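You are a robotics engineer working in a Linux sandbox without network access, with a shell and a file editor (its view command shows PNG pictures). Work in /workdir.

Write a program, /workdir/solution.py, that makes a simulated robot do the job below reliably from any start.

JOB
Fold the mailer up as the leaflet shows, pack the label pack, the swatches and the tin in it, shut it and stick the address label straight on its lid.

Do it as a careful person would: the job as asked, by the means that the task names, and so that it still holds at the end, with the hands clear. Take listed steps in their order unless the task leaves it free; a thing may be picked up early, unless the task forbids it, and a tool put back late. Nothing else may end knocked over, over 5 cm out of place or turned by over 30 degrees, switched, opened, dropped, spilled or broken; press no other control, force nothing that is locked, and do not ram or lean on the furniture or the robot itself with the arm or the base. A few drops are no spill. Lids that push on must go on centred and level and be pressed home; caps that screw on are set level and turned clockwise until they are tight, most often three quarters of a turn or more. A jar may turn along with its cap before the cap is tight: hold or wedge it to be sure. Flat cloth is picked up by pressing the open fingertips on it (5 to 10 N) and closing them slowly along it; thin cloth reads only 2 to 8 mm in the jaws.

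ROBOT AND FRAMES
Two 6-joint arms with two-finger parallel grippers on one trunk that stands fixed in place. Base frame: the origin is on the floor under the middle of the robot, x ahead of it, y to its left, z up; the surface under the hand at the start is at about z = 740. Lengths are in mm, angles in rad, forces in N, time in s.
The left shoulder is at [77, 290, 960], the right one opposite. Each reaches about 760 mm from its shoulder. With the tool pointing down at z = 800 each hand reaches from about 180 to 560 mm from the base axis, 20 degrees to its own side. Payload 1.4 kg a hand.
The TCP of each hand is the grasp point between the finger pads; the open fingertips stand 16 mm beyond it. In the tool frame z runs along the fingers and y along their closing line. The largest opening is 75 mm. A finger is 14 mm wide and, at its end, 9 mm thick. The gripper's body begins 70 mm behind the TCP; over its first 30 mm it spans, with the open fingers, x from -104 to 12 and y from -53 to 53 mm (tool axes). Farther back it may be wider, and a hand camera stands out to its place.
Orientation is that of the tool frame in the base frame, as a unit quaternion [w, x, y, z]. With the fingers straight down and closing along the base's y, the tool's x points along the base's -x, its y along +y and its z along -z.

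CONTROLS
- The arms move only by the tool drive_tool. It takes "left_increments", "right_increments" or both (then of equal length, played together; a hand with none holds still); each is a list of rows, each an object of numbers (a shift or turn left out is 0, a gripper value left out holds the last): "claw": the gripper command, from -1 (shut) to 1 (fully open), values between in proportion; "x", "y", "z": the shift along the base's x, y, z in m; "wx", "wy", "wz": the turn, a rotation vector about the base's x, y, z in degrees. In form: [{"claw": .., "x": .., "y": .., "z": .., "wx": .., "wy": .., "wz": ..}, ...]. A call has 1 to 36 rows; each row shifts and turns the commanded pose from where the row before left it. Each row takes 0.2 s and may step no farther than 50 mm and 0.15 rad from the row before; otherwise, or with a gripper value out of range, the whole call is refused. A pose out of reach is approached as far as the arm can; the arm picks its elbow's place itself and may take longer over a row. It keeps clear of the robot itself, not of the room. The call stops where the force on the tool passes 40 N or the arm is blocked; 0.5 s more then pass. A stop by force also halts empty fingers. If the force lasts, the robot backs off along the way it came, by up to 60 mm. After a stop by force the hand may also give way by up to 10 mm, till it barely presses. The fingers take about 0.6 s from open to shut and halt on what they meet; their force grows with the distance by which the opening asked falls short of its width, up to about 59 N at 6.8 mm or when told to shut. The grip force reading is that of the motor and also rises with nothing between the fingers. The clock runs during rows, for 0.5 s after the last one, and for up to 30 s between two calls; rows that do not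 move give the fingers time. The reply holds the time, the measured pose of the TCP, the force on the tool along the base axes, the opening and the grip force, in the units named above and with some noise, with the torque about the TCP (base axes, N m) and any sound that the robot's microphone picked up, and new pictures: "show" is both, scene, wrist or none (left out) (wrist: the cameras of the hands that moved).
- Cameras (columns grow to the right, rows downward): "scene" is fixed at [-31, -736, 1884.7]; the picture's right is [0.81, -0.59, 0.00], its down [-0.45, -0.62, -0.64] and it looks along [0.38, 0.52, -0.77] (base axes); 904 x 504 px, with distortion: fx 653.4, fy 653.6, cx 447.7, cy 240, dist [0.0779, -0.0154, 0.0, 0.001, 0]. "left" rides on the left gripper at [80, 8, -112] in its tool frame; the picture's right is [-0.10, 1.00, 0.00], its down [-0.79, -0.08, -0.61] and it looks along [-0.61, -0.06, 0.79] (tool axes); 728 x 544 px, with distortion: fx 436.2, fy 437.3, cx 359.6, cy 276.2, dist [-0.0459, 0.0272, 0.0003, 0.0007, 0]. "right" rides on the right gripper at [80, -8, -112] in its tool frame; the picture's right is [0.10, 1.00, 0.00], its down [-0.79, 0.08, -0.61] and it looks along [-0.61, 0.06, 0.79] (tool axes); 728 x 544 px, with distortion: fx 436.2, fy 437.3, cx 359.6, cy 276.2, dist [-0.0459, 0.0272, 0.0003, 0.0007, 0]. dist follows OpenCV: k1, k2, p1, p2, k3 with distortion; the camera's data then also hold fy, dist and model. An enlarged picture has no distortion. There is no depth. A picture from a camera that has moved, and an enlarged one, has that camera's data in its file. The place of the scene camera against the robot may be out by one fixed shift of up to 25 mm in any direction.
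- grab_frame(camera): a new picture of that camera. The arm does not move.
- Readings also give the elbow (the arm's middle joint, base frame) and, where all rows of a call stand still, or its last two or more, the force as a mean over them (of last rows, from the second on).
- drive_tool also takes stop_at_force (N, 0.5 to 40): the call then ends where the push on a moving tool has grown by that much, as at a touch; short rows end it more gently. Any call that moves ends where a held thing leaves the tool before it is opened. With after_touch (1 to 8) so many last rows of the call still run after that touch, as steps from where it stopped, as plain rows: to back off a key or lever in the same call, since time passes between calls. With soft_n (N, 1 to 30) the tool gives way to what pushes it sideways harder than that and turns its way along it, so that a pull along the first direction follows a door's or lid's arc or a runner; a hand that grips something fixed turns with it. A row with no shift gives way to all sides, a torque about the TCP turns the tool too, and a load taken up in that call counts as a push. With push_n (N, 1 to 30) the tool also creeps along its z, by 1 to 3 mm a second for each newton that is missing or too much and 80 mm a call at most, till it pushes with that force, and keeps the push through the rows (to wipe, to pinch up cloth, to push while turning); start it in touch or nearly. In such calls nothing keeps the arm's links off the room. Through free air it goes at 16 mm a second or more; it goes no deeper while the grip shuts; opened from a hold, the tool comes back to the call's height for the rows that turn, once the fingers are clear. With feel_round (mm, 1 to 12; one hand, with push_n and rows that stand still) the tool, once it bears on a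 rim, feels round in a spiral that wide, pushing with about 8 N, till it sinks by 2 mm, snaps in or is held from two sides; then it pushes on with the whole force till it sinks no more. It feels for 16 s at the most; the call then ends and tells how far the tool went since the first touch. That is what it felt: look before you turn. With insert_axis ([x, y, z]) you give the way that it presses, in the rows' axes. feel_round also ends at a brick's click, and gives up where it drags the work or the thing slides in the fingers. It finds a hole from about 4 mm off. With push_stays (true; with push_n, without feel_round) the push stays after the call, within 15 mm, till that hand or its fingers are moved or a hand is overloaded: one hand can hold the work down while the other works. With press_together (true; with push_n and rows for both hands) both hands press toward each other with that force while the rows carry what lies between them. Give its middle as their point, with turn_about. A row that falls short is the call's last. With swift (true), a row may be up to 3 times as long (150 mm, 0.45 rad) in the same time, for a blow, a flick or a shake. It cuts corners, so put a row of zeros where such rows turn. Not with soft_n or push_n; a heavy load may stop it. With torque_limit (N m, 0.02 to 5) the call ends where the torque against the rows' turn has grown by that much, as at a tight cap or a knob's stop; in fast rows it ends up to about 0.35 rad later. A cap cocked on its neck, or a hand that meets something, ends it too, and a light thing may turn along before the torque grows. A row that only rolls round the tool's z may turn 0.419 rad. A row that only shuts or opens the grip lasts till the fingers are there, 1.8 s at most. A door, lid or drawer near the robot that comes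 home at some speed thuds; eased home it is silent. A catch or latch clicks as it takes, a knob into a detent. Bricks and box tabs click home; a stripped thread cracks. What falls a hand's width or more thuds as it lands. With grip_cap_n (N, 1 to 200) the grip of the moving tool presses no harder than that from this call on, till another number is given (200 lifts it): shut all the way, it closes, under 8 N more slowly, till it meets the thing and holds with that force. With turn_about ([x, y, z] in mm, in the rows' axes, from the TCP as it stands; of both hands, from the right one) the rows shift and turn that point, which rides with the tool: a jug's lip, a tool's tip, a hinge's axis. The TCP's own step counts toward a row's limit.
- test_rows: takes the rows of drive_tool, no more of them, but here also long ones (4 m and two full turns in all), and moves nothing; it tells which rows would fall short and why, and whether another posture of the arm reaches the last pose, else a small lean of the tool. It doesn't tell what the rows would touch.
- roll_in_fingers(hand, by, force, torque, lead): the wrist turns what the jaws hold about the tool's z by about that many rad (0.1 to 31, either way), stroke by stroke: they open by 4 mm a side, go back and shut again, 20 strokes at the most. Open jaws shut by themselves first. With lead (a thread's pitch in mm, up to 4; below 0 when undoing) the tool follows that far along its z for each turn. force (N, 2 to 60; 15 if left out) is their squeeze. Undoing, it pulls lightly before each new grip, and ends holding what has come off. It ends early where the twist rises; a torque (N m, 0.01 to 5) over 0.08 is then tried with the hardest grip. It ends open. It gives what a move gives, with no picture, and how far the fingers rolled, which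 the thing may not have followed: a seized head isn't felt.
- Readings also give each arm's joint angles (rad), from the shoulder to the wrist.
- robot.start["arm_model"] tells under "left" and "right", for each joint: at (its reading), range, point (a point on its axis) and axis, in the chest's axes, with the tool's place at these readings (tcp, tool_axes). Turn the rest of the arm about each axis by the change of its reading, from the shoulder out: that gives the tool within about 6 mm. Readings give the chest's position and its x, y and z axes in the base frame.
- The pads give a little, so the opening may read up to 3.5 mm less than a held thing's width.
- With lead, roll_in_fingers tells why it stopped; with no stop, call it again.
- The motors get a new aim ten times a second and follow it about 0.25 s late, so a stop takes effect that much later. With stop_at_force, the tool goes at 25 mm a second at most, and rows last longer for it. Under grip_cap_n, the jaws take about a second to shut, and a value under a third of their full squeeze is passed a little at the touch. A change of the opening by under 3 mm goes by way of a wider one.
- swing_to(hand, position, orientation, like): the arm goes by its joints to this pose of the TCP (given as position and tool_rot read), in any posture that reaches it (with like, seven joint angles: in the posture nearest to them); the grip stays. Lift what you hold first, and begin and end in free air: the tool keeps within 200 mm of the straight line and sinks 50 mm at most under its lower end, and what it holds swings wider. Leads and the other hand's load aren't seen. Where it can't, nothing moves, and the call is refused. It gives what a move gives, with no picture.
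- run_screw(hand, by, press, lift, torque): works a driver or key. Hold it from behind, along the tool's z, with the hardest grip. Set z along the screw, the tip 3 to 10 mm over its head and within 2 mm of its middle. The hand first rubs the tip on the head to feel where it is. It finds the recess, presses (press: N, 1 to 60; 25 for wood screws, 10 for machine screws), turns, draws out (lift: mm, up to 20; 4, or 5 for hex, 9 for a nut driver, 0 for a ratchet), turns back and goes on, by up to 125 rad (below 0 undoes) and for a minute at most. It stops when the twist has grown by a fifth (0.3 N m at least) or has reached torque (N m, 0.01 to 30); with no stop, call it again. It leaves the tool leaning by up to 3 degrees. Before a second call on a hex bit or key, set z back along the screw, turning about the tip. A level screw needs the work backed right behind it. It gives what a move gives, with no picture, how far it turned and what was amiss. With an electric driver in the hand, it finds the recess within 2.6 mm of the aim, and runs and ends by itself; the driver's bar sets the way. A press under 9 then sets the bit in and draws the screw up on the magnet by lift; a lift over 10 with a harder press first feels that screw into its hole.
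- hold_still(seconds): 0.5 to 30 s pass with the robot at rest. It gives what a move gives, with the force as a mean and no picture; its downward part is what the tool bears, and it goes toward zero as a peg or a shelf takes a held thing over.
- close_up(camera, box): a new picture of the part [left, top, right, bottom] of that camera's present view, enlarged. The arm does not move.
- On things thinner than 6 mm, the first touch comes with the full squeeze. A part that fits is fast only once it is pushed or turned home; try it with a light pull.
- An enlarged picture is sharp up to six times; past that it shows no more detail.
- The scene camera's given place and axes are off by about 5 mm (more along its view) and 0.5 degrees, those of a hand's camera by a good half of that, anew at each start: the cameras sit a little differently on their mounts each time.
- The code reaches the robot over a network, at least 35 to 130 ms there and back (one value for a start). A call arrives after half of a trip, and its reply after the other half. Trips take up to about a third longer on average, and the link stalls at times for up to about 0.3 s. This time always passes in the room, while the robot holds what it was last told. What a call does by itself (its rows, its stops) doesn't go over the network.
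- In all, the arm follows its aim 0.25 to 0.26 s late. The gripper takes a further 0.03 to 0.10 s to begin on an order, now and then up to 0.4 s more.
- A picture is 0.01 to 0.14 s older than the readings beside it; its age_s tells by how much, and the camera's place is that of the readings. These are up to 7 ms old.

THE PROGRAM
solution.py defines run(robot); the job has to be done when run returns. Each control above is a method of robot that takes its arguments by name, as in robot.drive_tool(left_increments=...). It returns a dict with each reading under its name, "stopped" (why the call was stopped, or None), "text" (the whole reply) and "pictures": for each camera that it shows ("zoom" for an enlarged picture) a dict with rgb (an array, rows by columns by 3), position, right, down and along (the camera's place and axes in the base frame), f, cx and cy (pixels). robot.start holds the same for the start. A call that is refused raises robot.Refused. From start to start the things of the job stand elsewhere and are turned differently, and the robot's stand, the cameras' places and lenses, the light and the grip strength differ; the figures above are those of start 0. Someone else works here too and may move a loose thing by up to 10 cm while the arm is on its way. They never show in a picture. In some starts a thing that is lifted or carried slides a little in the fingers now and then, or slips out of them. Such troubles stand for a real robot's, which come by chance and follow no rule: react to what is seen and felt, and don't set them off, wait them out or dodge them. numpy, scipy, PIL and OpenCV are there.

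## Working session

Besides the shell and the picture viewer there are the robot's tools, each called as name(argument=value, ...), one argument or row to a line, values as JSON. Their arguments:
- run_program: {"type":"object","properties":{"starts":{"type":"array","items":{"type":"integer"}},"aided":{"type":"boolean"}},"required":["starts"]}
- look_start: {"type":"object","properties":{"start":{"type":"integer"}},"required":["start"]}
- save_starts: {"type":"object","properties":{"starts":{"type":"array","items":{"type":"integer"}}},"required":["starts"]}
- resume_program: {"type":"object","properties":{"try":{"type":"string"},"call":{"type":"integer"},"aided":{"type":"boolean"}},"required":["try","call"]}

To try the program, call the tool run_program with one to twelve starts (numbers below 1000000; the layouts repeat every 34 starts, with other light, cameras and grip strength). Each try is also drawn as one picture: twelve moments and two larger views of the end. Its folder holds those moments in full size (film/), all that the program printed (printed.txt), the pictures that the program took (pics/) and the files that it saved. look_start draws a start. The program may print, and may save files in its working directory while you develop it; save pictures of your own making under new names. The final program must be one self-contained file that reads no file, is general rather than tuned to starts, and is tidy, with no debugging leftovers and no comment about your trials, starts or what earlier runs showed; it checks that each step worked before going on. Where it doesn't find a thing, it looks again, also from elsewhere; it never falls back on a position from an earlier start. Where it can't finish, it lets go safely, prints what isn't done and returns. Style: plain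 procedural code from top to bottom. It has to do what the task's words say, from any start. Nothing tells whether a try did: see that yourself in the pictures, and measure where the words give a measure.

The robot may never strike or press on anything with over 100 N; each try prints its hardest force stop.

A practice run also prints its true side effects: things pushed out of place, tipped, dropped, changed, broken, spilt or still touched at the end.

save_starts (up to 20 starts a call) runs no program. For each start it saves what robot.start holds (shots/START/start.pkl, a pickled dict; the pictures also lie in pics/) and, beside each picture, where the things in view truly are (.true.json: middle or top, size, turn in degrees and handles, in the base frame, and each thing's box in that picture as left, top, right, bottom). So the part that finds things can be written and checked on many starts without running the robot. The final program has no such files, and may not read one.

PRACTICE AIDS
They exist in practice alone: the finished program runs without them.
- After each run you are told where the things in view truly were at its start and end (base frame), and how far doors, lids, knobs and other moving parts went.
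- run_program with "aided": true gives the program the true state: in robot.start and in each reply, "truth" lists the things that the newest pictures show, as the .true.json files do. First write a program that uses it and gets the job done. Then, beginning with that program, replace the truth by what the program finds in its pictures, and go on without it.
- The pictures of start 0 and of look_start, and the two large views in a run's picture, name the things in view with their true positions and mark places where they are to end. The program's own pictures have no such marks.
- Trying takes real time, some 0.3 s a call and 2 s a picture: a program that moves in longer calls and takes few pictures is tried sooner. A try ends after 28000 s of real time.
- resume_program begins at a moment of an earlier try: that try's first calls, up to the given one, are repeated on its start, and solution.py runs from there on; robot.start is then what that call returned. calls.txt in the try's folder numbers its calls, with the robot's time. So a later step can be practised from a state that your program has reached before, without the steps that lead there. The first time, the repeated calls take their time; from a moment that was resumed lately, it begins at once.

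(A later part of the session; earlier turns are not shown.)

```bash
cd /workdir; ls; wc -l src/*.py; ls runs | tail -20; cat src/d_fold.py
```

```text
__pycache__
dr
l2
l3
last
lg
mk
ov
pics
runs
shots
sl
solution.py
src
src_ctx10a
src_ctx11a
src_ctx12a
src_ctx13a
src_ctx14a
src_ctx15a
src_ctx7a
src_ctx8a
src_ctx9a
start0
tools
v
   348 src/a_core.py
    59 src/b_card.py
   286 src/b_vis.py
   105 src/b_wthings.py
   170 src/b_x_state.py
   187 src/c_act.py
    93 src/c_plan.py
   159 src/c_things.py
   360 src/d_fold.py
   184 src/dev.py
   171 src/e_lid.py
   176 src/f_label.py
   152 src/g_main.py
  2450 total
096_start66
096_start67
097_start110
097_start53
097_start55
097_start65
097_start67
097_start69
097_start74
097_start77
097_start79
097_start83
097_start88
097_start98
098_start110
098_start55
098_start67
098_start69
098_start77
098_start98
# ---------------------------------------------------------------- folding

CREASE = 0.03
OUTER, TOP, INNER = 63.0, 6.8, 60.1


def arm_at(job, side):
    """The arm on that side of the mailer, when its front wall faces the robot."""
    return job.arms[side > 0]


def direction(out, angle):
    return np.asarray(out, float) * np.cos(np.radians(angle)) + Z * np.sin(np.radians(angle))


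def toward_robot(job, along):
    return along * (1 if (job.box[:3, :3] @ along)[0] < 0 else -1)


def placed(job, pose, opening=None, push=(0, 0, 0), speed=None):
    """A waypoint given in the mailer's frame."""
    return point(job.box @ pose, opening, job.box[:3, :3] @ np.asarray(push, float), speed)


def spring(length, angle, rest=0.0):
    """The torque with which a crease of this length resists being folded on from its rest."""
    return CREASE * length * min(angle - rest, 7 + 0.44 * (angle - min(rest, 0)))


def hold_down(job, arm, place, heading, lean, opening=75, force=20):
    pose = job.box @ hand(place, heading, lean)
    pose = on_table(pose, opening, CARD + 1)
    go_above(job, arm, pose, opening, 90)
    press_down(job, force, arm, pose)


def hold_base(job, side):
    hold_down(job, arm_at(job, side), (side * 54, 24, 0), 90 + side * 90, side * 30 * X, 42, 22)


def pinch_up(job, arm, edge, out, heading, span=66, angle=35, force=22):
    """Raise a flap that lies flat: one finger presses behind its crease, the other takes its edge."""
    out, across = np.asarray(out, float), np.cross(out, Z)
    inner = -np.sign(hand((0, 0, 0), heading)[:3, 1] @ out)

    def plan(lean):
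        pose = hand(edge - out * span / 2, heading, toward_robot(job, across) * lean)
        pose = on_table(job.box @ turn(across, -3, edge) @ pose, span + 10, 1)
        pivot = carry(pose, (0, inner * (span / 2 + 3), TIP))
        return [point(way, push=-force * Z) for way in (pose, turn(job.box[:3, :3] @ across, angle + 3, pivot) @ pose)]

    pose = within_reach(arm, plan, (0, 10, 14, 20, 28, 36))[0].pose
    go_above(job, arm, pose, min(75, span + 10), 70)
    move(job, arm, [shift(z=25) @ pose, point(shift(z=9) @ pose, speed=40)], within=2, grip_cap_n=13)
    move(job, arm, [point(pose, speed=18), point(pose, push=-3 * Z), point(pose, push=-12 * Z)])
    arm.touch = np.array([0, inner * span / 2, TIP])
    move(job, arm, [point(pose, push=-12 * Z), point(pose, 0, push=-12 * Z)])
    arm.touch = np.array([0, inner * (arm.width / 2 + 6), TIP])
    raised = turn(job.box[:3, :3] @ across, angle, carry(pose, arm.touch)) @ pose
    move(job, arm, [point(pose, push=-force * Z), point(raised, push=-force * Z)], speed=150)
    move(job, arm, [point(raised, 75, push=-7 * Z), point(raised), shift(z=70) @ raised], grip_cap_n=200)
    arm.touch = TIP * Z


def approach_edge(job, arm, pose, out, opening):
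    """Come down beside a raised flap's edge without touching the table."""
    before = shift(*job.box[:3, :3] @ out * 12) @ pose
    go_above(job, arm, before, opening, 70)
    move(job, arm, point(shift(z=12) @ before, speed=80), within=2)
    move(job, arm, point(before, speed=25), within=2)


def lay_over(job, arm, hinge, out, size, heading, start, end, binding=0.0, lean=30):
    """Take a raised flap by its edge with the shut fingers and lay it over, so that it springs back upright.
    Past 135 degrees it may take `binding` newtons more for each degree."""
    length, width = size
    out, across = np.asarray(out, float), np.cross(out, Z)
    axis = direction(out, 90 - lean)
    lifting = np.linspace(start, 95 - lean, 5) if start < 85 - lean else np.array([start - 8])
    angles = np.r_[lifting, np.linspace(lifting[-1], end, 7)[1:]]

    def plan(aside):
        upright = turn(across, -lean) @ hand((0, 0, 0), heading, toward_robot(job, across) * aside)
        corners = carry(upright, [(x, y, TIP) for x in (-7, 7) for y in (-6.5, 6.5)])
        rim = corners[np.argsort(corners @ direction(out, 180 - lean))[2:]].mean(0)
        bite = min(13, (length * np.sin(np.radians(start)) - 5 - rim[2] + corners[:, 2].min()) / axis[2])
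        path = []
        for angle in angles:
            along, normal = direction(out, angle), direction(out, angle + 90)
            depth = np.interp(angle, [min(start, 40), 75 - lean, 95 - lean, 125 - lean],
                              [bite, bite - 3.5, bite - 3, 12])
            place = along * length - axis * depth if angle < 90 - lean else along * (length - depth)
            corner = rim if angle < 90 else corners[np.argmax(corners @ normal)]
            pose = shift(*(hinge + place - normal * CARD / 2 - corner + across * (corner @ across))) @ upright
            push = spring(width, max(angle, start), start) / (length - 12) + binding * max(0, angle - 135)
            path.append(placed(job, pose, push=normal * push))
        return path

    def reached():
        corners = carry(inverse(job.box) @ arm.pose, [(x, y, TIP) for x in (-7, 7) for y in (-6.5, 6.5)]) - hinge
        return np.degrees(np.arctan2(corners[:, 2], corners @ out)
                          + CARD / 2 / np.hypot(corners[:, 2], corners @ out)).max()

    path = within_reach(arm, plan)
    approach_edge(job, arm, path[0].pose, out, 0)
    move(job, arm, path[:-6], speed=50)
    move(job, arm, path[-6:], speed=70)
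    MARK(job,f'over{reached():.0f}',arm)
    for _ in range(4):
        if reached() > end - 2 or np.linalg.norm(arm.force) > 27:
            break
        move(job, arm, point(arm.goal, push=arm.push + 3.5 * unit(arm.push)))
        MARK(job,f'more{reached():.0f}',arm)
    away = shift(*job.box[:3, :3] @ out * 20 + Z * 70) @ path[-5].pose
    move(job, arm, [point(way.pose, push=way.push / 3) for way in path[:-6:-1]] + [away])


def pinch_front(job):
    """Raise the front wall while it lies to one side. Near the robot's middle the other side's hand has more room."""
    far = np.sign(job.box[0, 0])
    edge = np.array([-50 * far, -121.6, 0])
    pinch_up(job, job.arms[int(carry(job.box, edge)[1] < -112 * far)], edge, -Y, 90 - 90 * far)
    return {"front": job.angles["front"] + 10}


def lay_front(job):
    far = np.sign(job.box[0, 0])
    holder, arm = job.arms[::int(far)]
    hold_down(job, holder, (-45 * far, 26, 0), -90, 36 * Y, force=22)
    lay_over(job, arm, np.array([62 * far, -59, CARD / 2]), -Y, (62.6, 190), 90 - 90 * far,
             job.angles["front"], 161 if job.angles["front"] < 70 else 164, 0.35)
    let_up(job, holder)
    return {"front": 85, ("front ear", -1): -30, ("front ear", 1): -30}


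def grip_front(job, arm, side):
    """Hold the front wall upright, and the mailer on the table by it."""
    def grip(angle):
        return job.box @ panel_pose("front", {"front": angle}) @ inverse(
            panel_pose("front", {"front": 90})) @ hand((side * 52, -59, 38), 90 + side * 90, side * 28 * X)

    pose = grip(job.angles["front"])
    go_above(job, arm, pose, 45, 70)
    move(job, arm, point(pose, speed=60), within=2.5)
    move(job, arm, point(pose, 0), grip_cap_n=200)
    move(job, arm, [grip(89), point(grip(89), push=-5 * Z), point(grip(89), push=-10 * Z)])


def let_go(job, arm, opening=40):
    move(job, arm, [point(arm.goal, push=arm.push / 3), point(arm.goal)])
    move(job, arm, [point(arm.goal, opening), point(arm.goal), shift(z=75) @ arm.goal], grip_cap_n=200)
    arm.touch = TIP * Z


def carry_box(job, goal):
    """Take the upright front wall between the fingers and slide the mailer to another place."""
    side = 1 if job.box[0, 0] < -0.5 else -1
    arm = arm_at(job, side)
    places = course(job.box, goal, job.bulge * abs(wrap(yaw_of(goal) - yaw_of(job.box))) / 90)
    grip = inverse(job.box) @ within_reach(arm, lambda lean: [
        place @ hand((side * 30, -59, 40), 90 + side * 90, side * lean * X) for place in places[::3]])[0]
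    go_above(job, arm, job.box @ grip, 45, 70)
    move(job, arm, point(job.box @ grip, speed=60), within=2.5)
    move(job, arm, point(job.box @ grip, 0), grip_cap_n=200)
    move(job, arm, [shift(z=1) @ place @ grip for place in places[1:]], within=3)
    move(job, arm, [point(goal @ grip, 40), point(goal @ grip), shift(z=70) @ goal @ grip])
    job.box = goal


def pinch_side(job, side):
    pinch_up(job, arm_at(job, side), np.array([side * 228.2, 0, 0]), side * X, 90, span=66, angle=40)
    return {("inner", side): job.angles["inner", side] + 10}


def pinch_back_ear(job, side):
    pinch_up(job, arm_at(job, side), np.array([side * 149.3, 82, 0]), side * X, 90, span=60)
    return {("back ear", side): job.angles["back ear", side] + 10}


def lay_back_ear(job, side):
    hold_base(job, -side)
    lay_over(job, arm_at(job, side), np.array([side * 95, 85, CARD / 2]), side * X, (54.3, 58), 90,
             job.angles["back ear", side], 165)
    let_up(job, arm_at(job, -side))
    return {("back ear", side): 90}


def fold_front_ear(job, side):
    """Push the ear round its upright crease with one finger, then squeeze it against the wall."""
    arm, other = arm_at(job, side), arm_at(job, -side)
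    start = job.angles["front ear", side]

    def way(angle, radius, opening):
        along = np.array([side * np.cos(np.radians(angle)), np.sin(np.radians(angle)), 0])
        edge = np.array([side * 95, -59, 16]) + along * radius
        middle = edge + side * 7 * X - Y * (opening / 2 + np.interp(angle, [60, 120], [10, -1]))
        return placed(job, hand(middle, 90 + side * 90, side * 41 * X), opening)

    beside = way(min(start, 0) - 35, 45, 0).pose
    pushing = [way(min(start, 0), 37, 0), way(0, 42, 0), way(30, 41, 0), way(50, 39, 0)]
    straddling = [way(52, 38, 20), way(54, 38, 40), way(56, 38, 60), way(80, 38, 60), way(105, 37, 60),
                  way(130, 36, 60)]
    squeezed = hand((side * 72, -57, 16), 90 + side * 90, side * 41 * X)
    grip_front(job, other, -side)
    go_above(job, arm, beside, 0, 80)
    move(job, arm, point(beside, speed=70), within=3)
    move(job, arm, pushing, speed=70)
    move(job, arm, straddling, speed=70)
    MARK(job,'130',arm)
    move(job, arm, [placed(job, shift(y=-8) @ squeezed, 44), placed(job, shift(y=-2) @ squeezed, 28),
                    placed(job, squeezed, 14), placed(job, squeezed, 6), placed(job, squeezed)])
    MARK(job,'squeezed',arm)
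    move(job, arm, [placed(job, shift(y=-2) @ squeezed, 28), *straddling[:1:-1], shift(z=80) @ straddling[2].pose])
    let_go(job, other)
    return {("front ear", side): 90}


def raise_back(job):
    """Swing the back wall up by its ears, hand over hand. The left hand keeps hold of it."""
    holder, start = None, job.angles["back"]
    for side, end in ((-1, 34), (1, 64), (-1, 91))[int(np.searchsorted((22, 42), start)):]:
        arm = arm_at(job, side)

        def plan(lean):
            wall = panel_pose("back", {"back": start})
            grip = inverse(wall) @ hand(carry(wall, (side * 95, 99, 36)), 90, -lean * Y, (0, 0, TIP - 9))
            poses = [panel_pose("back", {"back": angle}) @ grip for angle in np.linspace(start, end, 4)]
            return [placed(job, shift(z=55) @ poses[0])] + [placed(job, pose, push=-7 * Z) for pose in poses]

        path = within_reach(arm, plan, (13, 17, 21, 25, 30, 35))
        go_above(job, arm, path[1].pose, 45, 55)
        move(job, arm, point(path[1].pose, speed=60), within=2)
        move(job, arm, point(path[1].pose, 0), grip_cap_n=200)
        move(job, arm, point(path[1].pose, push=-4 * Z))
        if arm.width < 0.8:
            raise Trouble("a back ear was missed")
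        if holder:
            let_go(job, holder)
            swing(job, holder, rest_pose(holder))
        move(job, arm, path[2:], speed=110)
        MARK(job,end,arm)
        holder, start = arm, end - 3
    move(job, holder, point(holder.goal, push=-10 * Z))
    observe(job, {"back": 90})
    if job.angles["back"] < 80:
        raise Trouble("the back wall did not come up")


def side_path(job, side):
    out = side * X
    start = job.angles["top", side] + job.angles["inner", side]
    bite = min(15, INNER * np.sin(np.radians(start)) - 7)

    def way(outer, top, inner, depth, opening, tilt, aside, press):
        total = outer + top + inner
        hinge = (98.3 * out + CARD / 2 * Z + OUTER * direction(out, outer) + TOP * direction(out, outer + top))
        if total < 90 - tilt:
            tip = hinge + direction(out, total) * INNER - direction(out, 90 - tilt) * depth
        else:
            tip = hinge + direction(out, total) * (INNER - depth)
        corner = 7 * np.sin(np.radians(aside)) * max(0, -np.cos(np.radians(total + tilt)))
        tip = tip + direction(out, total - 90) * (CARD / 2 + corner)
        back = np.interp(total + tilt, [165, 195], [6.5, 0])
        pose = turn(np.cross(Z, out), tilt) @ hand((0, 0, 0), 90, -aside * Y)
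        middle = tip + direction(out, -tilt) * (back + opening / 2) + np.interp(aside, [30, 40, 51], [21, 30, 44]) * Y
        return placed(job, shift(*middle) @ pose, opening, -press * Z)

    return [way(*stage) for stage in (
        (0, 0, start, bite, 0, 25, 10, 0), (6, 6, 32, bite - 1, 0, 25, 10, 0), (20, 10, 44, 17, 0, 25, 15, 0),
        (42, 11, 54, 21, 0, 25, 22, 0), (56, 11, 63, 24, 40, 25, 24, 0), (61, 11, 77, 25, 66, 32, 24, 0),
        (63, 11, 86, 25, 66, 48, 24, 0), (66, 11, 86, 25, 43, 49, 24, 0), (79, 11, 76, 26, 43, 45, 28, 0),
        (93, 11, 68, 28, 43, 38, 32, 0), (93, 11, 92, 25, 40, 24, 36, 0), (91, 12, 117, 22, 35, 12, 40, 2),
        (90, 14, 134, 20, 28, 4, 45, 3), (90, 35, 130, 18, 19, 2, 51, 3))]


def roll_side(job, side):
    """Lift a side flap by its edge and roll it over the ears. Tells if the jaws then straddle the wall."""
    arm = arm_at(job, side)
    path = side_path(job, side)
    if job.angles["outer", side] < 20:
        approach_edge(job, arm, path[0].pose, side * X, 0)
    else:
        path = path[2:]
        go_above(job, arm, path[0].pose, 0, 60)
    move(job, arm, path, speed=70, grip_cap_n=200)
    MARK(job,'rolled',arm,arm_at(job,-side))
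    return carry(inverse(job.box) @ arm.pose, TIP * Z)[2] < 48


def astride(job, side, height, opening, press, tilt=4):
    """A waypoint with the jaws astride a side wall and the palm over its top."""
    pose = turn(Y, -side * tilt, (side * 95, 0, 35)) @ hand((side * 95, 45, height), 90, -52 * Y)
    return placed(job, pose, opening, -press * Z)


def hold_wall(job, side):
    arm = arm_at(job, side)
    go_above(job, arm, astride(job, side, 17, 30, 0, -2).pose, 30, 65)
    arm.touch = np.array([0, 0, -85.0])
    move(job, arm, [astride(job, side, *stage, -2) for stage in ((30, 30, 0), (19, 30, 4), (17, 17, 14))], speed=50)


def lock_side(job, side):
    """Squeeze a rolled wall together and press on it with the palm; it slips down as the grip
    eases, till its tabs click. The hand stays on the wall to hold the mailer."""
    arm = arm_at(job, side)

    def way(*values):
        return astride(job, side, *values)

    job.clicks = 0
    for force in (31, 33, 35, 35):
        arm.touch = np.array([0, 0, -85.0])
        try:
            if arm.push[2] > -10:
                move(job, arm, [way(24, 20, 3), way(18, 18, 10)], speed=40)
                MARK(job,'set',arm)
            move(job, arm, [way(17, None, 14), way(17, 0, 14), way(16, 0, 19), way(16, 0, 24)], grip_cap_n=200)
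            press = 24 + np.clip(force - np.linalg.norm(arm.force), 3, 12)
            move(job, arm, [way(16, 0, press / 2 + 12), way(16, 0, press)])
            MARK(job,round(press),arm)
            move(job, arm, [way(16, 0, press)] * 3, grip_cap_n=1)
            move(job, arm, [way(16, arm.width + 4.5, press)] * 2, grip_cap_n=200)
            if job.clicks:
                move(job, arm, [way(16, None, press + 2)] * 3)
        except Stopped:
            pass
        MARK(job,force,arm)
        if job.clicks:
            break
    move(job, arm, [point(arm.goal, 17, 0.7 * arm.push), way(17, 17, 14), way(17, 17, 14, -2)], grip_cap_n=200)
    return job.clicks > 0


def fold_side(job, side):
    """Roll a side wall and lock it. For the right one the left hand holds the back wall up, and eases it
    a little so that the rolled wall's top fits in beside it. For the left one the right hand holds the right wall."""
    arm, holder = arm_at(job, side), arm_at(job, -side)
    if side > 0:
        raise_back(job)
    elif not holder.push.any():
        hold_wall(job, -side)
    hold = point(holder.goal, push=holder.push)
    for _ in range(2):
        if roll_side(job, side):
            if side > 0:
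                eased = job.box @ turn(X, -4, (0, 59, 0)) @ inverse(job.box) @ holder.pose
                move(job, holder, point(eased, push=-3 * Z))
            if lock_side(job, side):
                job.angles.update({("outer", side): 90, ("top", side): 84, ("inner", side): 96, "back": 85,
                                   ("front ear", side): 90, ("back ear", side): 90})
                job.locked.append(side)
                let_go(job, job.arms[0], 35)
                if side < 0:
                    let_go(job, holder, 30)
                return {"back": 85, "lid": 0}
            move(job, holder, hold)
        let_go(job, arm, 60)
        observe(job, {("outer", side): 45, ("inner", side): 65})
    raise Trouble("a side wall did not lock")
```

```bash
cd /workdir; cat src/a_core.py
```

```text
import re
from contextlib import suppress
from types import SimpleNamespace

import cv2
import numpy as np
from scipy.optimize import least_squares
from scipy.spatial.transform import Rotation

# Lengths are in mm and forces in N. Angles given by hand are in degrees.
TABLE = 740.0
CARD = 3.0
HANDS = ("left", "right")
X, Y, Z = np.eye(3)


class Trouble(Exception):
    """A step that cannot be finished."""


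class Stopped(Trouble):
    """A move that the robot broke off."""


# ---------------------------------------------------------------- geometry

def rotation(vector):
    return cv2.Rodrigues(np.asarray(vector, float))[0]


def rotation_vector(matrix):
    return Rotation.from_matrix(matrix).as_rotvec()


def frame(matrix=np.eye(3), point=(0, 0, 0)):
    result = np.eye(4)
    result[:3, :3] = matrix
    result[:3, 3] = point
    return result


def shift(x=0.0, y=0.0, z=0.0):
    return frame(point=(x, y, z))


def turn(axis, degrees, point=(0, 0, 0)):
    matrix = rotation(unit(axis) * np.radians(degrees))
    return frame(matrix, np.asarray(point, float) - matrix @ point)


def flat(x, y, yaw, z=TABLE):
    return shift(x, y, z) @ turn(Z, yaw)


def yaw_of(pose):
    return np.degrees(np.arctan2(pose[1, 0], pose[0, 0]))


def wrap(degrees):
    return (degrees + 180) % 360 - 180


def unit(vector):
    return np.asarray(vector, float) / np.linalg.norm(vector)


def inverse(pose):
    return frame(pose[:3, :3].T, -pose[:3, :3].T @ pose[:3, 3])


def carry(pose, points):
    return np.asarray(points, float) @ pose[:3, :3].T + pose[:3, 3]


def difference(goal, pose):
    return np.r_[goal[:3, 3] - pose[:3, 3], rotation_vector(goal[:3, :3] @ pose[:3, :3].T)]


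def between(first, second, part):
    step = difference(second, first) * part
    return frame(rotation(step[3:]) @ first[:3, :3], first[:3, 3] + step[:3])


# ---------------------------------------------------------------- arms

JOINTS = [0, 1, 3, 4, 5, 6]
TIP = 16.0
STIFFNESS = np.array([80, 80, 80, 10, 10, 10.0])
PLAY = np.array([3.5, 2.0, 1.3, 3.0, 4.2, 4.0]) / 1000
FRICTION = np.array([[5, 26, 17, 22, 15, 18], [5, 22, 16, 22, 15, 18]]) / 1000
SAG = np.array([0, 0.6, 4.0, 4.5, 6.0, 0]) / 1000
ERROR_SPREAD = np.array([0.02, 0.02, 0.025, 0.035, 0.035, 0.06] + [0.008, 0.016, 0.008] + [4.0] * 3
                        + [0.005] * 3 + [3.0] * 3 + [0.0025] * 3 + [0.005] * 3)


def make_arm(start, name):
    model = start["arm_model"][name]
    chest = np.array([0, 0, round(start["chest position"][2])])
    axes = np.array(model["axis"])[JOINTS]
    arm = SimpleNamespace(
        name=name, side=1 if name == "left" else -1,
        zero=np.array(model["at"])[JOINTS], limits=np.array(model["range"])[JOINTS],
        points=np.array(model["point"])[JOINTS] + chest,
        axes=axes / np.linalg.norm(axes, axis=1)[:, None],
        tool=frame(Rotation.from_matrix(np.array(model["tool_axes"]).T).as_matrix(),
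                   np.array(model["tcp"]) + chest),
        error=np.zeros(len(ERROR_SPREAD)), lag=np.zeros(6), opening=75.0,
        push=np.zeros(3), touch=TIP * Z, resting=0, taken_from=None)
    arm.joints = arm.zero.copy()
    arm.lens = inverse(read_pose(start, name)) @ camera_pose(start["pictures"][name])
    return arm


def read_pose(reply, name):
    w, x, y, z = reply[name + "_tool_rot"]
    return frame(Rotation.from_quat([x, y, z, w]).as_matrix(), reply[name + "_position"])


def chain(arm, joints):
    """The tool's pose by the robot's own model, with each joint's axis and a point on it."""
    matrix, offset = np.eye(3), np.zeros(3)
    axes, points = np.empty((6, 3)), np.empty((6, 3))
    for i in range(6):
        axes[i], points[i] = matrix @ arm.axes[i], matrix @ arm.points[i] + offset
        matrix = matrix @ rotation(arm.axes[i] * (joints[i] - arm.zero[i]))
        offset = points[i] - matrix @ arm.points[i]
    return frame(matrix, offset) @ arm.tool, axes, points


def jacobian(pose, axes, points):
    return np.vstack([np.cross(axes, pose[:3, 3] - points).T, axes.T])


def weight_torques(pose, axes, points):
    middles = np.array([points[0], (points[1] + points[2]) / 2, (points[2] + points[3]) / 2,
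                        points[4], points[4], (2 * points[5] + pose[:3, 3]) / 3])
    weights = np.array([0, 1.3, 1.0, 0.8, 0, 0.8]) * 9.8e-3
    levers = (np.cumsum((middles * weights[:, None])[::-1], 0)[::-1]
              - points * np.cumsum(weights[::-1])[::-1, None])
    return axes[:, 1] * levers[:, 0] - axes[:, 0] * levers[:, 1]


def true_pose(arm, joints, lag, error=None):
    """Where the tool really is: the motors' angles with offsets, play and sag, on a leaning base."""
    error = arm.error if error is None else error
    bent = joints + error[:6] - (PLAY + error[18:]) * lag + SAG * weight_torques(*chain(arm, joints))
    lean = rotation(error[6:9])
    return frame(lean, arm.points[0] - lean @ arm.points[0] + error[9:12]) @ chain(arm, bent)[0]


def solve(arm, goal, seed, lag=None):
    """Joint angles for a pose (by the true model if lag is given) and how far they fall short."""
    scale = np.array([1, 1, 1, 200, 200, 200.0])
    joints = np.array(seed, float)
    for _ in range(40):
        links = chain(arm, joints)
        miss = difference(goal, links[0] if lag is None else true_pose(arm, joints, lag)) * scale
        if np.abs(miss).max() < 0.05:
            break
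        slope = jacobian(*links) * scale[:, None]
        step = np.linalg.solve(slope.T @ slope + 9 * np.eye(6), slope.T @ miss)
        joints = np.clip(joints + step * min(1, 0.4 / (np.abs(step).max() + 1e-9)), *arm.limits.T)
    return joints, np.linalg.norm(miss)


def take_readings(job, reply):
    for arm in job.arms:
        if arm.name + "_position" in reply:
            arm.joints = solve(arm, read_pose(reply, arm.name),
                               np.array(reply[arm.name + "_joint angles"])[JOINTS])[0]
            arm.width = reply[arm.name + "_width"]
            arm.force = np.array(reply[arm.name + "_wrist_force"])
            arm.pose = true_pose(arm, arm.joints, arm.lag)


def reset_command(job, arm):
    """Set the arm's commanded pose to where it stands, so that the command is known."""
    pose = chain(arm, arm.joints)[0]
    x, y, z, w = Rotation.from_matrix(pose[:3, :3]).as_quat()
    arm.command = arm.joints.copy()
    take_readings(job, job.robot.swing_to(hand=arm.name, position=pose[:3, 3].tolist(),
                                          orientation=[float(w), float(x), float(y), float(z)]))


def take_over(job, arm, reset=True):
    if reset:
        reset_command(job, arm)
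    arm.aim, arm.goal, arm.push, arm.touch = arm.command.copy(), arm.pose, np.zeros(3), TIP * Z


def point(pose, opening=None, push=(0, 0, 0), speed=None):
    """A waypoint: the tool's pose, the opening, the force to press with and the speed to it."""
    return SimpleNamespace(pose=pose, opening=opening, push=np.asarray(push, float), speed=speed)


def as_point(way):
    return way if isinstance(way, SimpleNamespace) else point(way)


def plan_steps(arms, paths, speed):
    """Cut the arms' paths into rows of equal number: (pose, opening, push) for each."""
    states = [(arm.goal, arm.opening, arm.push) for arm in arms]
    steps = [[] for _ in arms]
    for stage in range(max(len(path) for path in paths)):
        goals, count = [], 1
        for (pose, opening, push), path in zip(states, paths):
            way = as_point(path[stage]) if stage < len(path) else point(pose, push=push)
            goal = (way.pose, opening if way.opening is None else way.opening, way.push)
            gap = difference(goal[0], pose)
            length = max(np.linalg.norm(gap[:3]), 260 * np.linalg.norm(gap[3:]))
            count = max(count, int(np.ceil(length / (0.2 * (way.speed or speed)) - 0.05)))
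            goals.append(goal)
        for rows, state, goal in zip(steps, states, goals):
            for part in np.arange(1, count + 1) / count:
                rows.append((between(state[0], goal[0], part), goal[1], state[2] + (goal[2] - state[2]) * part))
        states = goals
    return steps


def joint_commands(arm, steps):
    """Commands that lead each joint by its friction, and by the torque for the wanted push."""
    commands = []
    for pose, opening, push in steps:
        joints, short = solve(arm, pose, arm.aim, arm.lag)
        if short > 6:
            raise Trouble(f"the {arm.name} hand cannot reach {np.round(pose[:3, 3])}")
        arm.lag = np.clip(arm.lag + (joints - arm.aim) / 0.003, -1, 1)
        arm.aim = solve(arm, pose, joints, arm.lag)[0]
        arm.resting = arm.resting + 1 if np.allclose(pose, arm.goal) and not push.any() else 0
        arm.goal, arm.opening, arm.push = pose, opening, push
        commands.append((np.clip(arm.aim + lead_of(arm) * (0.3 if arm.resting else 1), *arm.limits.T), opening))
    return commands


def lead_of(arm):
    return arm.lag * np.where(arm.lag > 0, FRICTION[1], FRICTION[0]) + strain(arm, arm.aim, arm.push)


def strain(arm, joints, push):
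    """How far the command must lie beyond the joints for the hand to press with this force."""
    pose, axes, points = chain(arm, joints)
    return np.cross(axes, carry(pose, arm.touch) - points) @ push / 1000 / STIFFNESS


def rows_for(arms, stages):
    """Rows of drive_tool for each arm, and for each row the stage that it belongs to."""
    rows, owners = [[] for _ in arms], []
    starts = [chain(arm, arm.command)[0] for arm in arms]
    for number, stage in enumerate(stages):
        ends = [chain(arm, joints)[0] for arm, (joints, _) in zip(arms, stage)]
        gaps = [difference(end, start) for end, start in zip(ends, starts)]
        count = int(max(max(np.linalg.norm(gap[:3]) / 49, np.linalg.norm(gap[3:]) / 0.148) for gap in gaps)) + 1
        if len(owners) + count > 36:
            break
        for own, gap, (_, opening) in zip(rows, gaps, stage):
            values = np.r_[gap[:3] / 1000, np.degrees(gap[3:])] / count
            row = dict(zip(("x", "y", "z", "wx", "wy", "wz"), values.tolist()))
            own += [dict(row, claw=float(np.clip(opening / 37.5 - 1, -1, 1)))] * count
        owners += [number] * count
        starts = ends
    return rows, owners


def send(job, arms, commands, **options):
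    """Play joint commands. Card that is being folded may lose touch with the jaws, which breaks
    a call off; the move then goes on from there. A stop makes both arms drop their commands."""
    stages = list(zip(*commands))
    while stages:
        rows, owners = rows_for(arms, stages)
        reply = job.robot.drive_tool(**{arm.name + "_increments": own for arm, own in zip(arms, rows)}, **options)
        take_readings(job, reply)
        job.clicks += reply["text"].count("click")
        overloaded = max(np.linalg.norm(arm.force) for arm in job.arms) > 38
        if not (reply["stopped"] or overloaded or "out of reach" in reply["text"]):
            for arm, (joints, _) in zip(arms, stages[owners[-1]]):
                arm.command = joints
            stages = stages[owners[-1] + 1:]
            continue
        idle = [arm for arm in job.arms if all(arm is not busy for busy in arms)]
        held = [(arm.command, arm.opening) for arm in idle]
        lost = re.search(r"row (\d+).*held thing left", reply["stopped"] or "")
        for arm in job.arms:
            reset_command(job, arm)
        if not lost:
            for arm in arms:
                take_over(job, arm, reset=False)
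            if idle and idle[0].push.any() and np.linalg.norm(idle[0].force) < 30:
                send(job, idle, [held])
            elif idle:
                take_over(job, idle[0], reset=False)
            raise Stopped("the arm was stopped: " + (reply["stopped"] or "it could not go on"))
        stages = [(*stage, *held) for stage in stages[owners[int(lost.group(1)) - 1]:]]
        arms = [*arms, *idle]


def move(job, *pairs, speed=120, within=None, **options):
    """Move arms along their paths together: move(job, arm, path, other arm, its path)."""
    arms = pairs[0::2]
    paths = [path if isinstance(path, list) else [path] for path in pairs[1::2]]
    steps = plan_steps(arms, paths, speed)
    send(job, arms, [joint_commands(arm, own) for arm, own in zip(arms, steps)], **options)
    for _ in range(4 if within else 0):
        off = [arm for arm in arms if not arm.push.any() and np.linalg.norm(arm.force) < 7
               and np.linalg.norm(carry(arm.goal, TIP * Z) - carry(arm.pose, TIP * Z)) > within]
        if not off:
            break
        send(job, off, [[(trim(arm), arm.opening)] for arm in off])


def trim(arm):
    """A command that takes up what the joints still lack."""
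    lack = arm.aim - arm.joints
    needed = np.abs(lack) > np.array([0.0012, 0.0012, 0.0015, 0.0025, 0.003, 0.006])
    onward = np.sign(lack) * arm.lag > 0.9
    band = np.where(lack > 0, FRICTION[1], FRICTION[0])
    command = np.where(onward, arm.command + lack, arm.aim + np.sign(lack) * band * 0.8)
    arm.lag = np.where(needed, np.sign(lack), arm.lag)
    arm.aim = solve(arm, arm.goal, arm.aim, arm.lag)[0]
    return np.clip(np.where(needed, command, 0.8 * arm.command + 0.2 * arm.joints), *arm.limits.T)


def swing(job, *pairs, speed=0.55):
    """Move arms by their joints through free air: swing(job, arm, pose, other arm, its pose)."""
    arms, goals = pairs[0::2], pairs[1::2]
    ends = [solve(arm, goal, posture(arm, goal), arm.lag)[0] for arm, goal in zip(arms, goals)]
    count = max(int(np.abs(end - arm.aim).max() / (0.2 * speed)) + 1 for arm, end in zip(arms, ends))
    paths = [[true_pose(arm, arm.aim + (end - arm.aim) * k / count, arm.lag) for k in range(1, count)] + [goal]
             for arm, end, goal in zip(arms, ends, goals)]
    move(job, *(item for pair in zip(arms, paths) for item in pair), speed=400)


def posture(arm, goal):
    """A plain elbow-up posture to begin the search for a far pose from."""
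    wrist = carry(goal, [-44, 0, -167]) - arm.points[0]
    heading = np.arctan2(wrist[1], wrist[0])
    roll = wrap(np.degrees(np.arctan2(-goal[0, 1], goal[1, 1]) - heading))
    return np.array([-arm.side * heading, 0.6, 1.5, 1.0, 1.57, np.radians(np.clip(roll, -110, 110)) * arm.side])


def hand(place, heading=0.0, lean=(0, 0, 0), grip=(0, 0, TIP)):
    """The tool's pose with its point `grip` at `place`. The fingers point down, the camera looks
    toward `heading`, and then the hand leans toward the direction of `lean` by its length in degrees."""
    pose = turn(Z, heading) @ frame(np.diag([-1.0, 1, -1]))
    if np.any(lean):
        pose = turn(np.cross(Z, lean), np.linalg.norm(lean)) @ pose
    return shift(*place) @ pose @ shift(*-np.asarray(grip, float))
```

```bash
cd /workdir; cat src/g_main.py; cat sl; cat tools/rc.py | head -40; grep -n "side flap\|pinch_side\|could not go on\|row 3" runs/098_start98/log.txt | head -40
```

```text
# ---------------------------------------------------------------- the job

ANYWHERE = dict(far=np.inf, askew=np.inf)


def is_shut(job, least=172):
    return job.angles["back"] + job.angles["lid"] > least and job.angles["tuck"] > 65


def settle(job, far, askew):
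    """Bring the mailer to its working place, if it is farther off than this."""
    for _ in range(3):
        if (np.linalg.norm(job.box[:2, 3] - job.place[:2, 3]) < far
                and abs(wrap(yaw_of(job.box) - yaw_of(job.place))) < askew):
            return
        if is_shut(job, 150):
            shift_shut_box(job, job.place)
            observe(job, tucked_in(job.angles["lid"]))
        elif job.angles["front"] > 70 and job.angles["lid"] < 25:
            carry_box(job, job.place)
            observe(job)
        elif job.angles["front"] < 30:
            bring_blank(job, job.place)


def attempt(job, step, *details, far=20, askew=5):
    """Try a step, then look at the mailer. A step gives the angles that it should have left creases at."""
    try:
        if not any(arm.push.any() for arm in job.arms):
            settle(job, far, askew)
        observe(job, step(job, *details))
    except (Trouble, job.robot.Refused) as trouble:
        print(f"Trouble: {trouble}.")
        LOG('TROUBLE',step.__name__,details,str(trouble)[:110])
        withdraw(job)
        observe(job, loose_creases(job))


def work(job, task, is_done, step, *details, tries=3, prepare=lambda: None, **limits):
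    """Repeat a step till it is done."""
    for _ in range(tries):
        if not is_done():
            prepare()
            attempt(job, step, *details, **limits)
    if not is_done():
        raise Trouble(f"could not {task}")


def fold(job, crease, least, step, *details, **options):
    """Repeat a step till a crease stands at this angle or beyond."""
    name = crease if isinstance(crease, str) else f"{HANDS[crease[1] > 0]} {crease[0]}"
    work(job, f"fold the {name} flap", lambda: job.angles[crease] > least, step, *details, **options)


def lift_side(job, side, least):
    work(job, f"raise the {HANDS[side > 0]} side flap",
         lambda: job.angles["top", side] + job.angles["inner", side] > least, pinch_side, side, tries=8)


def survey(job):
    """Find the blank, the things and the free room, and learn the arms' errors on the way."""
    for arm in job.arms:
        take_over(job, arm)
    missing = "the blank"
    for change in ELSEWHERE:
        views = [view for place in SURVEY + CLOSE + [REST] for view in look_from(job, np.add(place, change), *job.arms)]
        if learn_arms(job, views):
            found = {name: find_thing(job, views, name) for name in THINGS}
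            job.things.update({name: pose for name, pose in found.items() if pose is not None})
            missing = " and ".join(f"the {name}" for name in THINGS if name not in job.things)
            if not missing:
                break
    else:
        raise Trouble(f"{missing} could not be found")
    label = job.things["address label"]
    if label[:2, 1] @ (label[:2, 3] - job.arms[1].points[0][:2]) < 0:
        job.things["address label"] = label @ turn(Z, 180)
    plan_places(job, views)


def fold_mailer(job):
    """Raise the front wall, turn it toward the robot, fold the ears in and lock the side walls over them."""
    job.place = job.first
    observe(job)
    for name in PACKED:
        work(job, f"move the {name} out of the way", lambda: is_parked(job, name), park, name, tries=5, **ANYWHERE)
    fold(job, "front", 70, lay_front, tries=4, far=40, askew=9,
         prepare=lambda: fold(job, "front", 17.5, pinch_front, tries=8))
    if job.angles["front"] < 84:
        attempt(job, lay_front)
    job.place = job.second
    for side in (1, -1):
        lift_side(job, side, 17)
    for side in (1, -1):
        fold(job, ("back ear", side), 78, lay_back_ear, side, tries=4,
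             prepare=lambda: fold(job, ("back ear", side), 19, pinch_back_ear, side, tries=8))
    for side in (1, -1):
        fold(job, ("front ear", side), 75, fold_front_ear, side, far=14)
    for side in (1, -1):
        work(job, "lock a side wall", lambda: side in job.locked, fold_side, side, far=12, askew=4,
             prepare=lambda: lift_side(job, side, 13))


def pack_things(job):
    job.place = job.third
    for name in PACKED:
        work(job, f"pack the {name}", lambda: name in job.packed, pack, name, tries=6, far=15, askew=4)


def shut_lid(job):
    exact = dict(far=12, askew=3)
    fold(job, "tuck", 74, fold_tuck, tries=5, **exact)
    work(job, "crease the wings", lambda: min(job.angles["wing", -1], job.angles["wing", 1]) > 20,
         crease_wings, **exact)
    work(job, "shut the lid", lambda: is_shut(job), push_lid, tries=4,
         prepare=lambda: fold(job, "lid", 33, lower_wings, **exact))


def label_lid(job):
    job.place = flat(430, -10, -74)
    work(job, "lay the address label on the lid", lambda: job.labelled, stick_label, tries=4)
    for _ in range(3):
        work(job, "shut the lid again", lambda: is_shut(job, 165), push_lid, **ANYWHERE)
        attempt(job, rub_label, **ANYWHERE)
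        if is_shut(job, 177):
            break
    off, askew = label_error(job) or (np.inf, np.inf)
    observe(job, tucked_in(job.angles["lid"]))
    if off > 15 or askew > 6:
        raise Trouble("the address label does not lie straight in its place")
    if not is_shut(job, 175):
        raise Trouble("the lid does not stay down")


def run(robot):
    job = SimpleNamespace(robot=robot, arms=[make_arm(robot.start, name) for name in HANDS],
                          angles=dict.fromkeys(FOLDS, 0.0), things={}, clicks=0, locked=[], packed=[], roll=None,
                          labelled=False, clearance=np.zeros((1, 1)))
    take_readings(job, robot.start)
    steps = {"find the things": survey, "fold the mailer": fold_mailer, "pack it": pack_things,
             "shut it": shut_lid, "stick the address label on": label_lid}
    for task, step in list(steps.items()):
        try:
            step(job)
        except (Trouble, ValueError, robot.Refused) as trouble:
            print(f"Giving up: {trouble}. Not done: {', '.join(steps)}.")
            withdraw(job)
            return
        del steps[task]
    print("The mailer is folded, packed, shut and labelled.")
#!/bin/bash
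awk -v a=$2 -v b=$3 '{n=substr($1,2)+0} n>=a && n<=b' /workdir/runs/$1/log.txt | sed -E "${5:-s/ [lr][fb]e.\S+| [lr][OIP].\S+//g}" | cut -c1-${4:-190}
"""rc.py RUN FROM TO [hand]: tip place, error and force in the box frame of the last observation"""
exec(open('/workdir/tools/views.py').read())
def every(p):
    f=open(p,'rb')
    try:
        while 1: yield pickle.load(f)
    except EOFError: return
run=glob.glob(f'/workdir/runs/{sys.argv[1]}*')[0]; a,b=map(int,sys.argv[2:4])
S=[s for s in every(run+'/states.pkl') if s[0]<=a] if os.path.exists(run+'/states.pkl') else []
if S: I=inverse(S[-1][3])
else: I=inverse(flat(*eval(os.environ['BOX'])))
rows={}
for n,name,cmd,aim,q,lag,push,F,M,P in every(run+'/rec.pkl'):
    if a<=n<=b and (len(sys.argv)<5 or name[0]==sys.argv[4]): rows.setdefault(n,{})[name]=f'{name[0]} tip{carry(I@P,TIP*Z).round().astype(int)} push{(I[:3,:3]@push).round().astype(int)} F{(I[:3,:3]@F).round().astype(int)} w{cmd:.1f}'
for n,r in rows.items(): print(n,'  '.join(r.values()))
23:[219 385s] TROUBLE pinch_side (1,) the arm was stopped: it could not go on
29:[273 482s]    ~ stopped in row 3 (right hand): the force on the tool passed its limit at 42 N (the readings are from after the stop); the commanded pose is now the measured one
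30:[275 483s] TROUBLE pinch_side (1,) the arm was stopped: stopped in row 3 (right hand): the force on the tool passed its limit at 42 N (the readin
35:[321 577s]    ~ stopped in row 3 (right hand): the force on the tool passed its limit at 42 N (the readings are from after the stop); the commanded pose is now the measured one
36:[323 579s] TROUBLE pinch_side (1,) the arm was stopped: stopped in row 3 (right hand): the force on the tool passed its limit at 42 N (the readin
38:[335 620s]    ~ stopped in row 3 (right hand): the force on the tool passed its limit at 42 N (the readings are from after the stop); the commanded pose is now the measured one
39:[337 622s] TROUBLE pinch_side (1,) the arm was stopped: stopped in row 3 (right hand): the force on the tool passed its limit at 42 N (the readin
41:[349 663s]    ~ stopped in row 3 (right hand): the force on the tool passed its limit at 42 N (the readings are from after the stop); the commanded pose is now the measured one
42:[351 664s] TROUBLE pinch_side (1,) the arm was stopped: stopped in row 3 (right hand): the force on the tool passed its limit at 42 N (the readin
44:[363 703s]    ~ stopped in row 3 (right hand): the force on the tool passed its limit at 42 N (the readings are from after the stop); the commanded pose is now the measured one
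45:[365 705s] TROUBLE pinch_side (1,) the arm was stopped: stopped in row 3 (right hand): the force on the tool passed its limit at 42 N (the readin
47:[377 746s]    ~ stopped in row 3 (right hand): the force on the tool passed its limit at 42 N (the readings are from after the stop); the commanded pose is now the measured one
48:[379 748s] TROUBLE pinch_side (1,) the arm was stopped: stopped in row 3 (right hand): the force on the tool passed its limit at 42 N (the readin
50:[391 787s]    ~ stopped in row 3 (right hand): the force on the tool passed its limit at 42 N (the readings are from after the stop); the commanded pose is now the measured one
51:[393 789s] TROUBLE pinch_side (1,) the arm was stopped: stopped in row 3 (right hand): the force on the tool passed its limit at 42 N (the readin
53:[400 797s] SAID Giving up: could not raise the right side flap. Not done: fold the mailer, pack it, shut it, stick the address label on.
```

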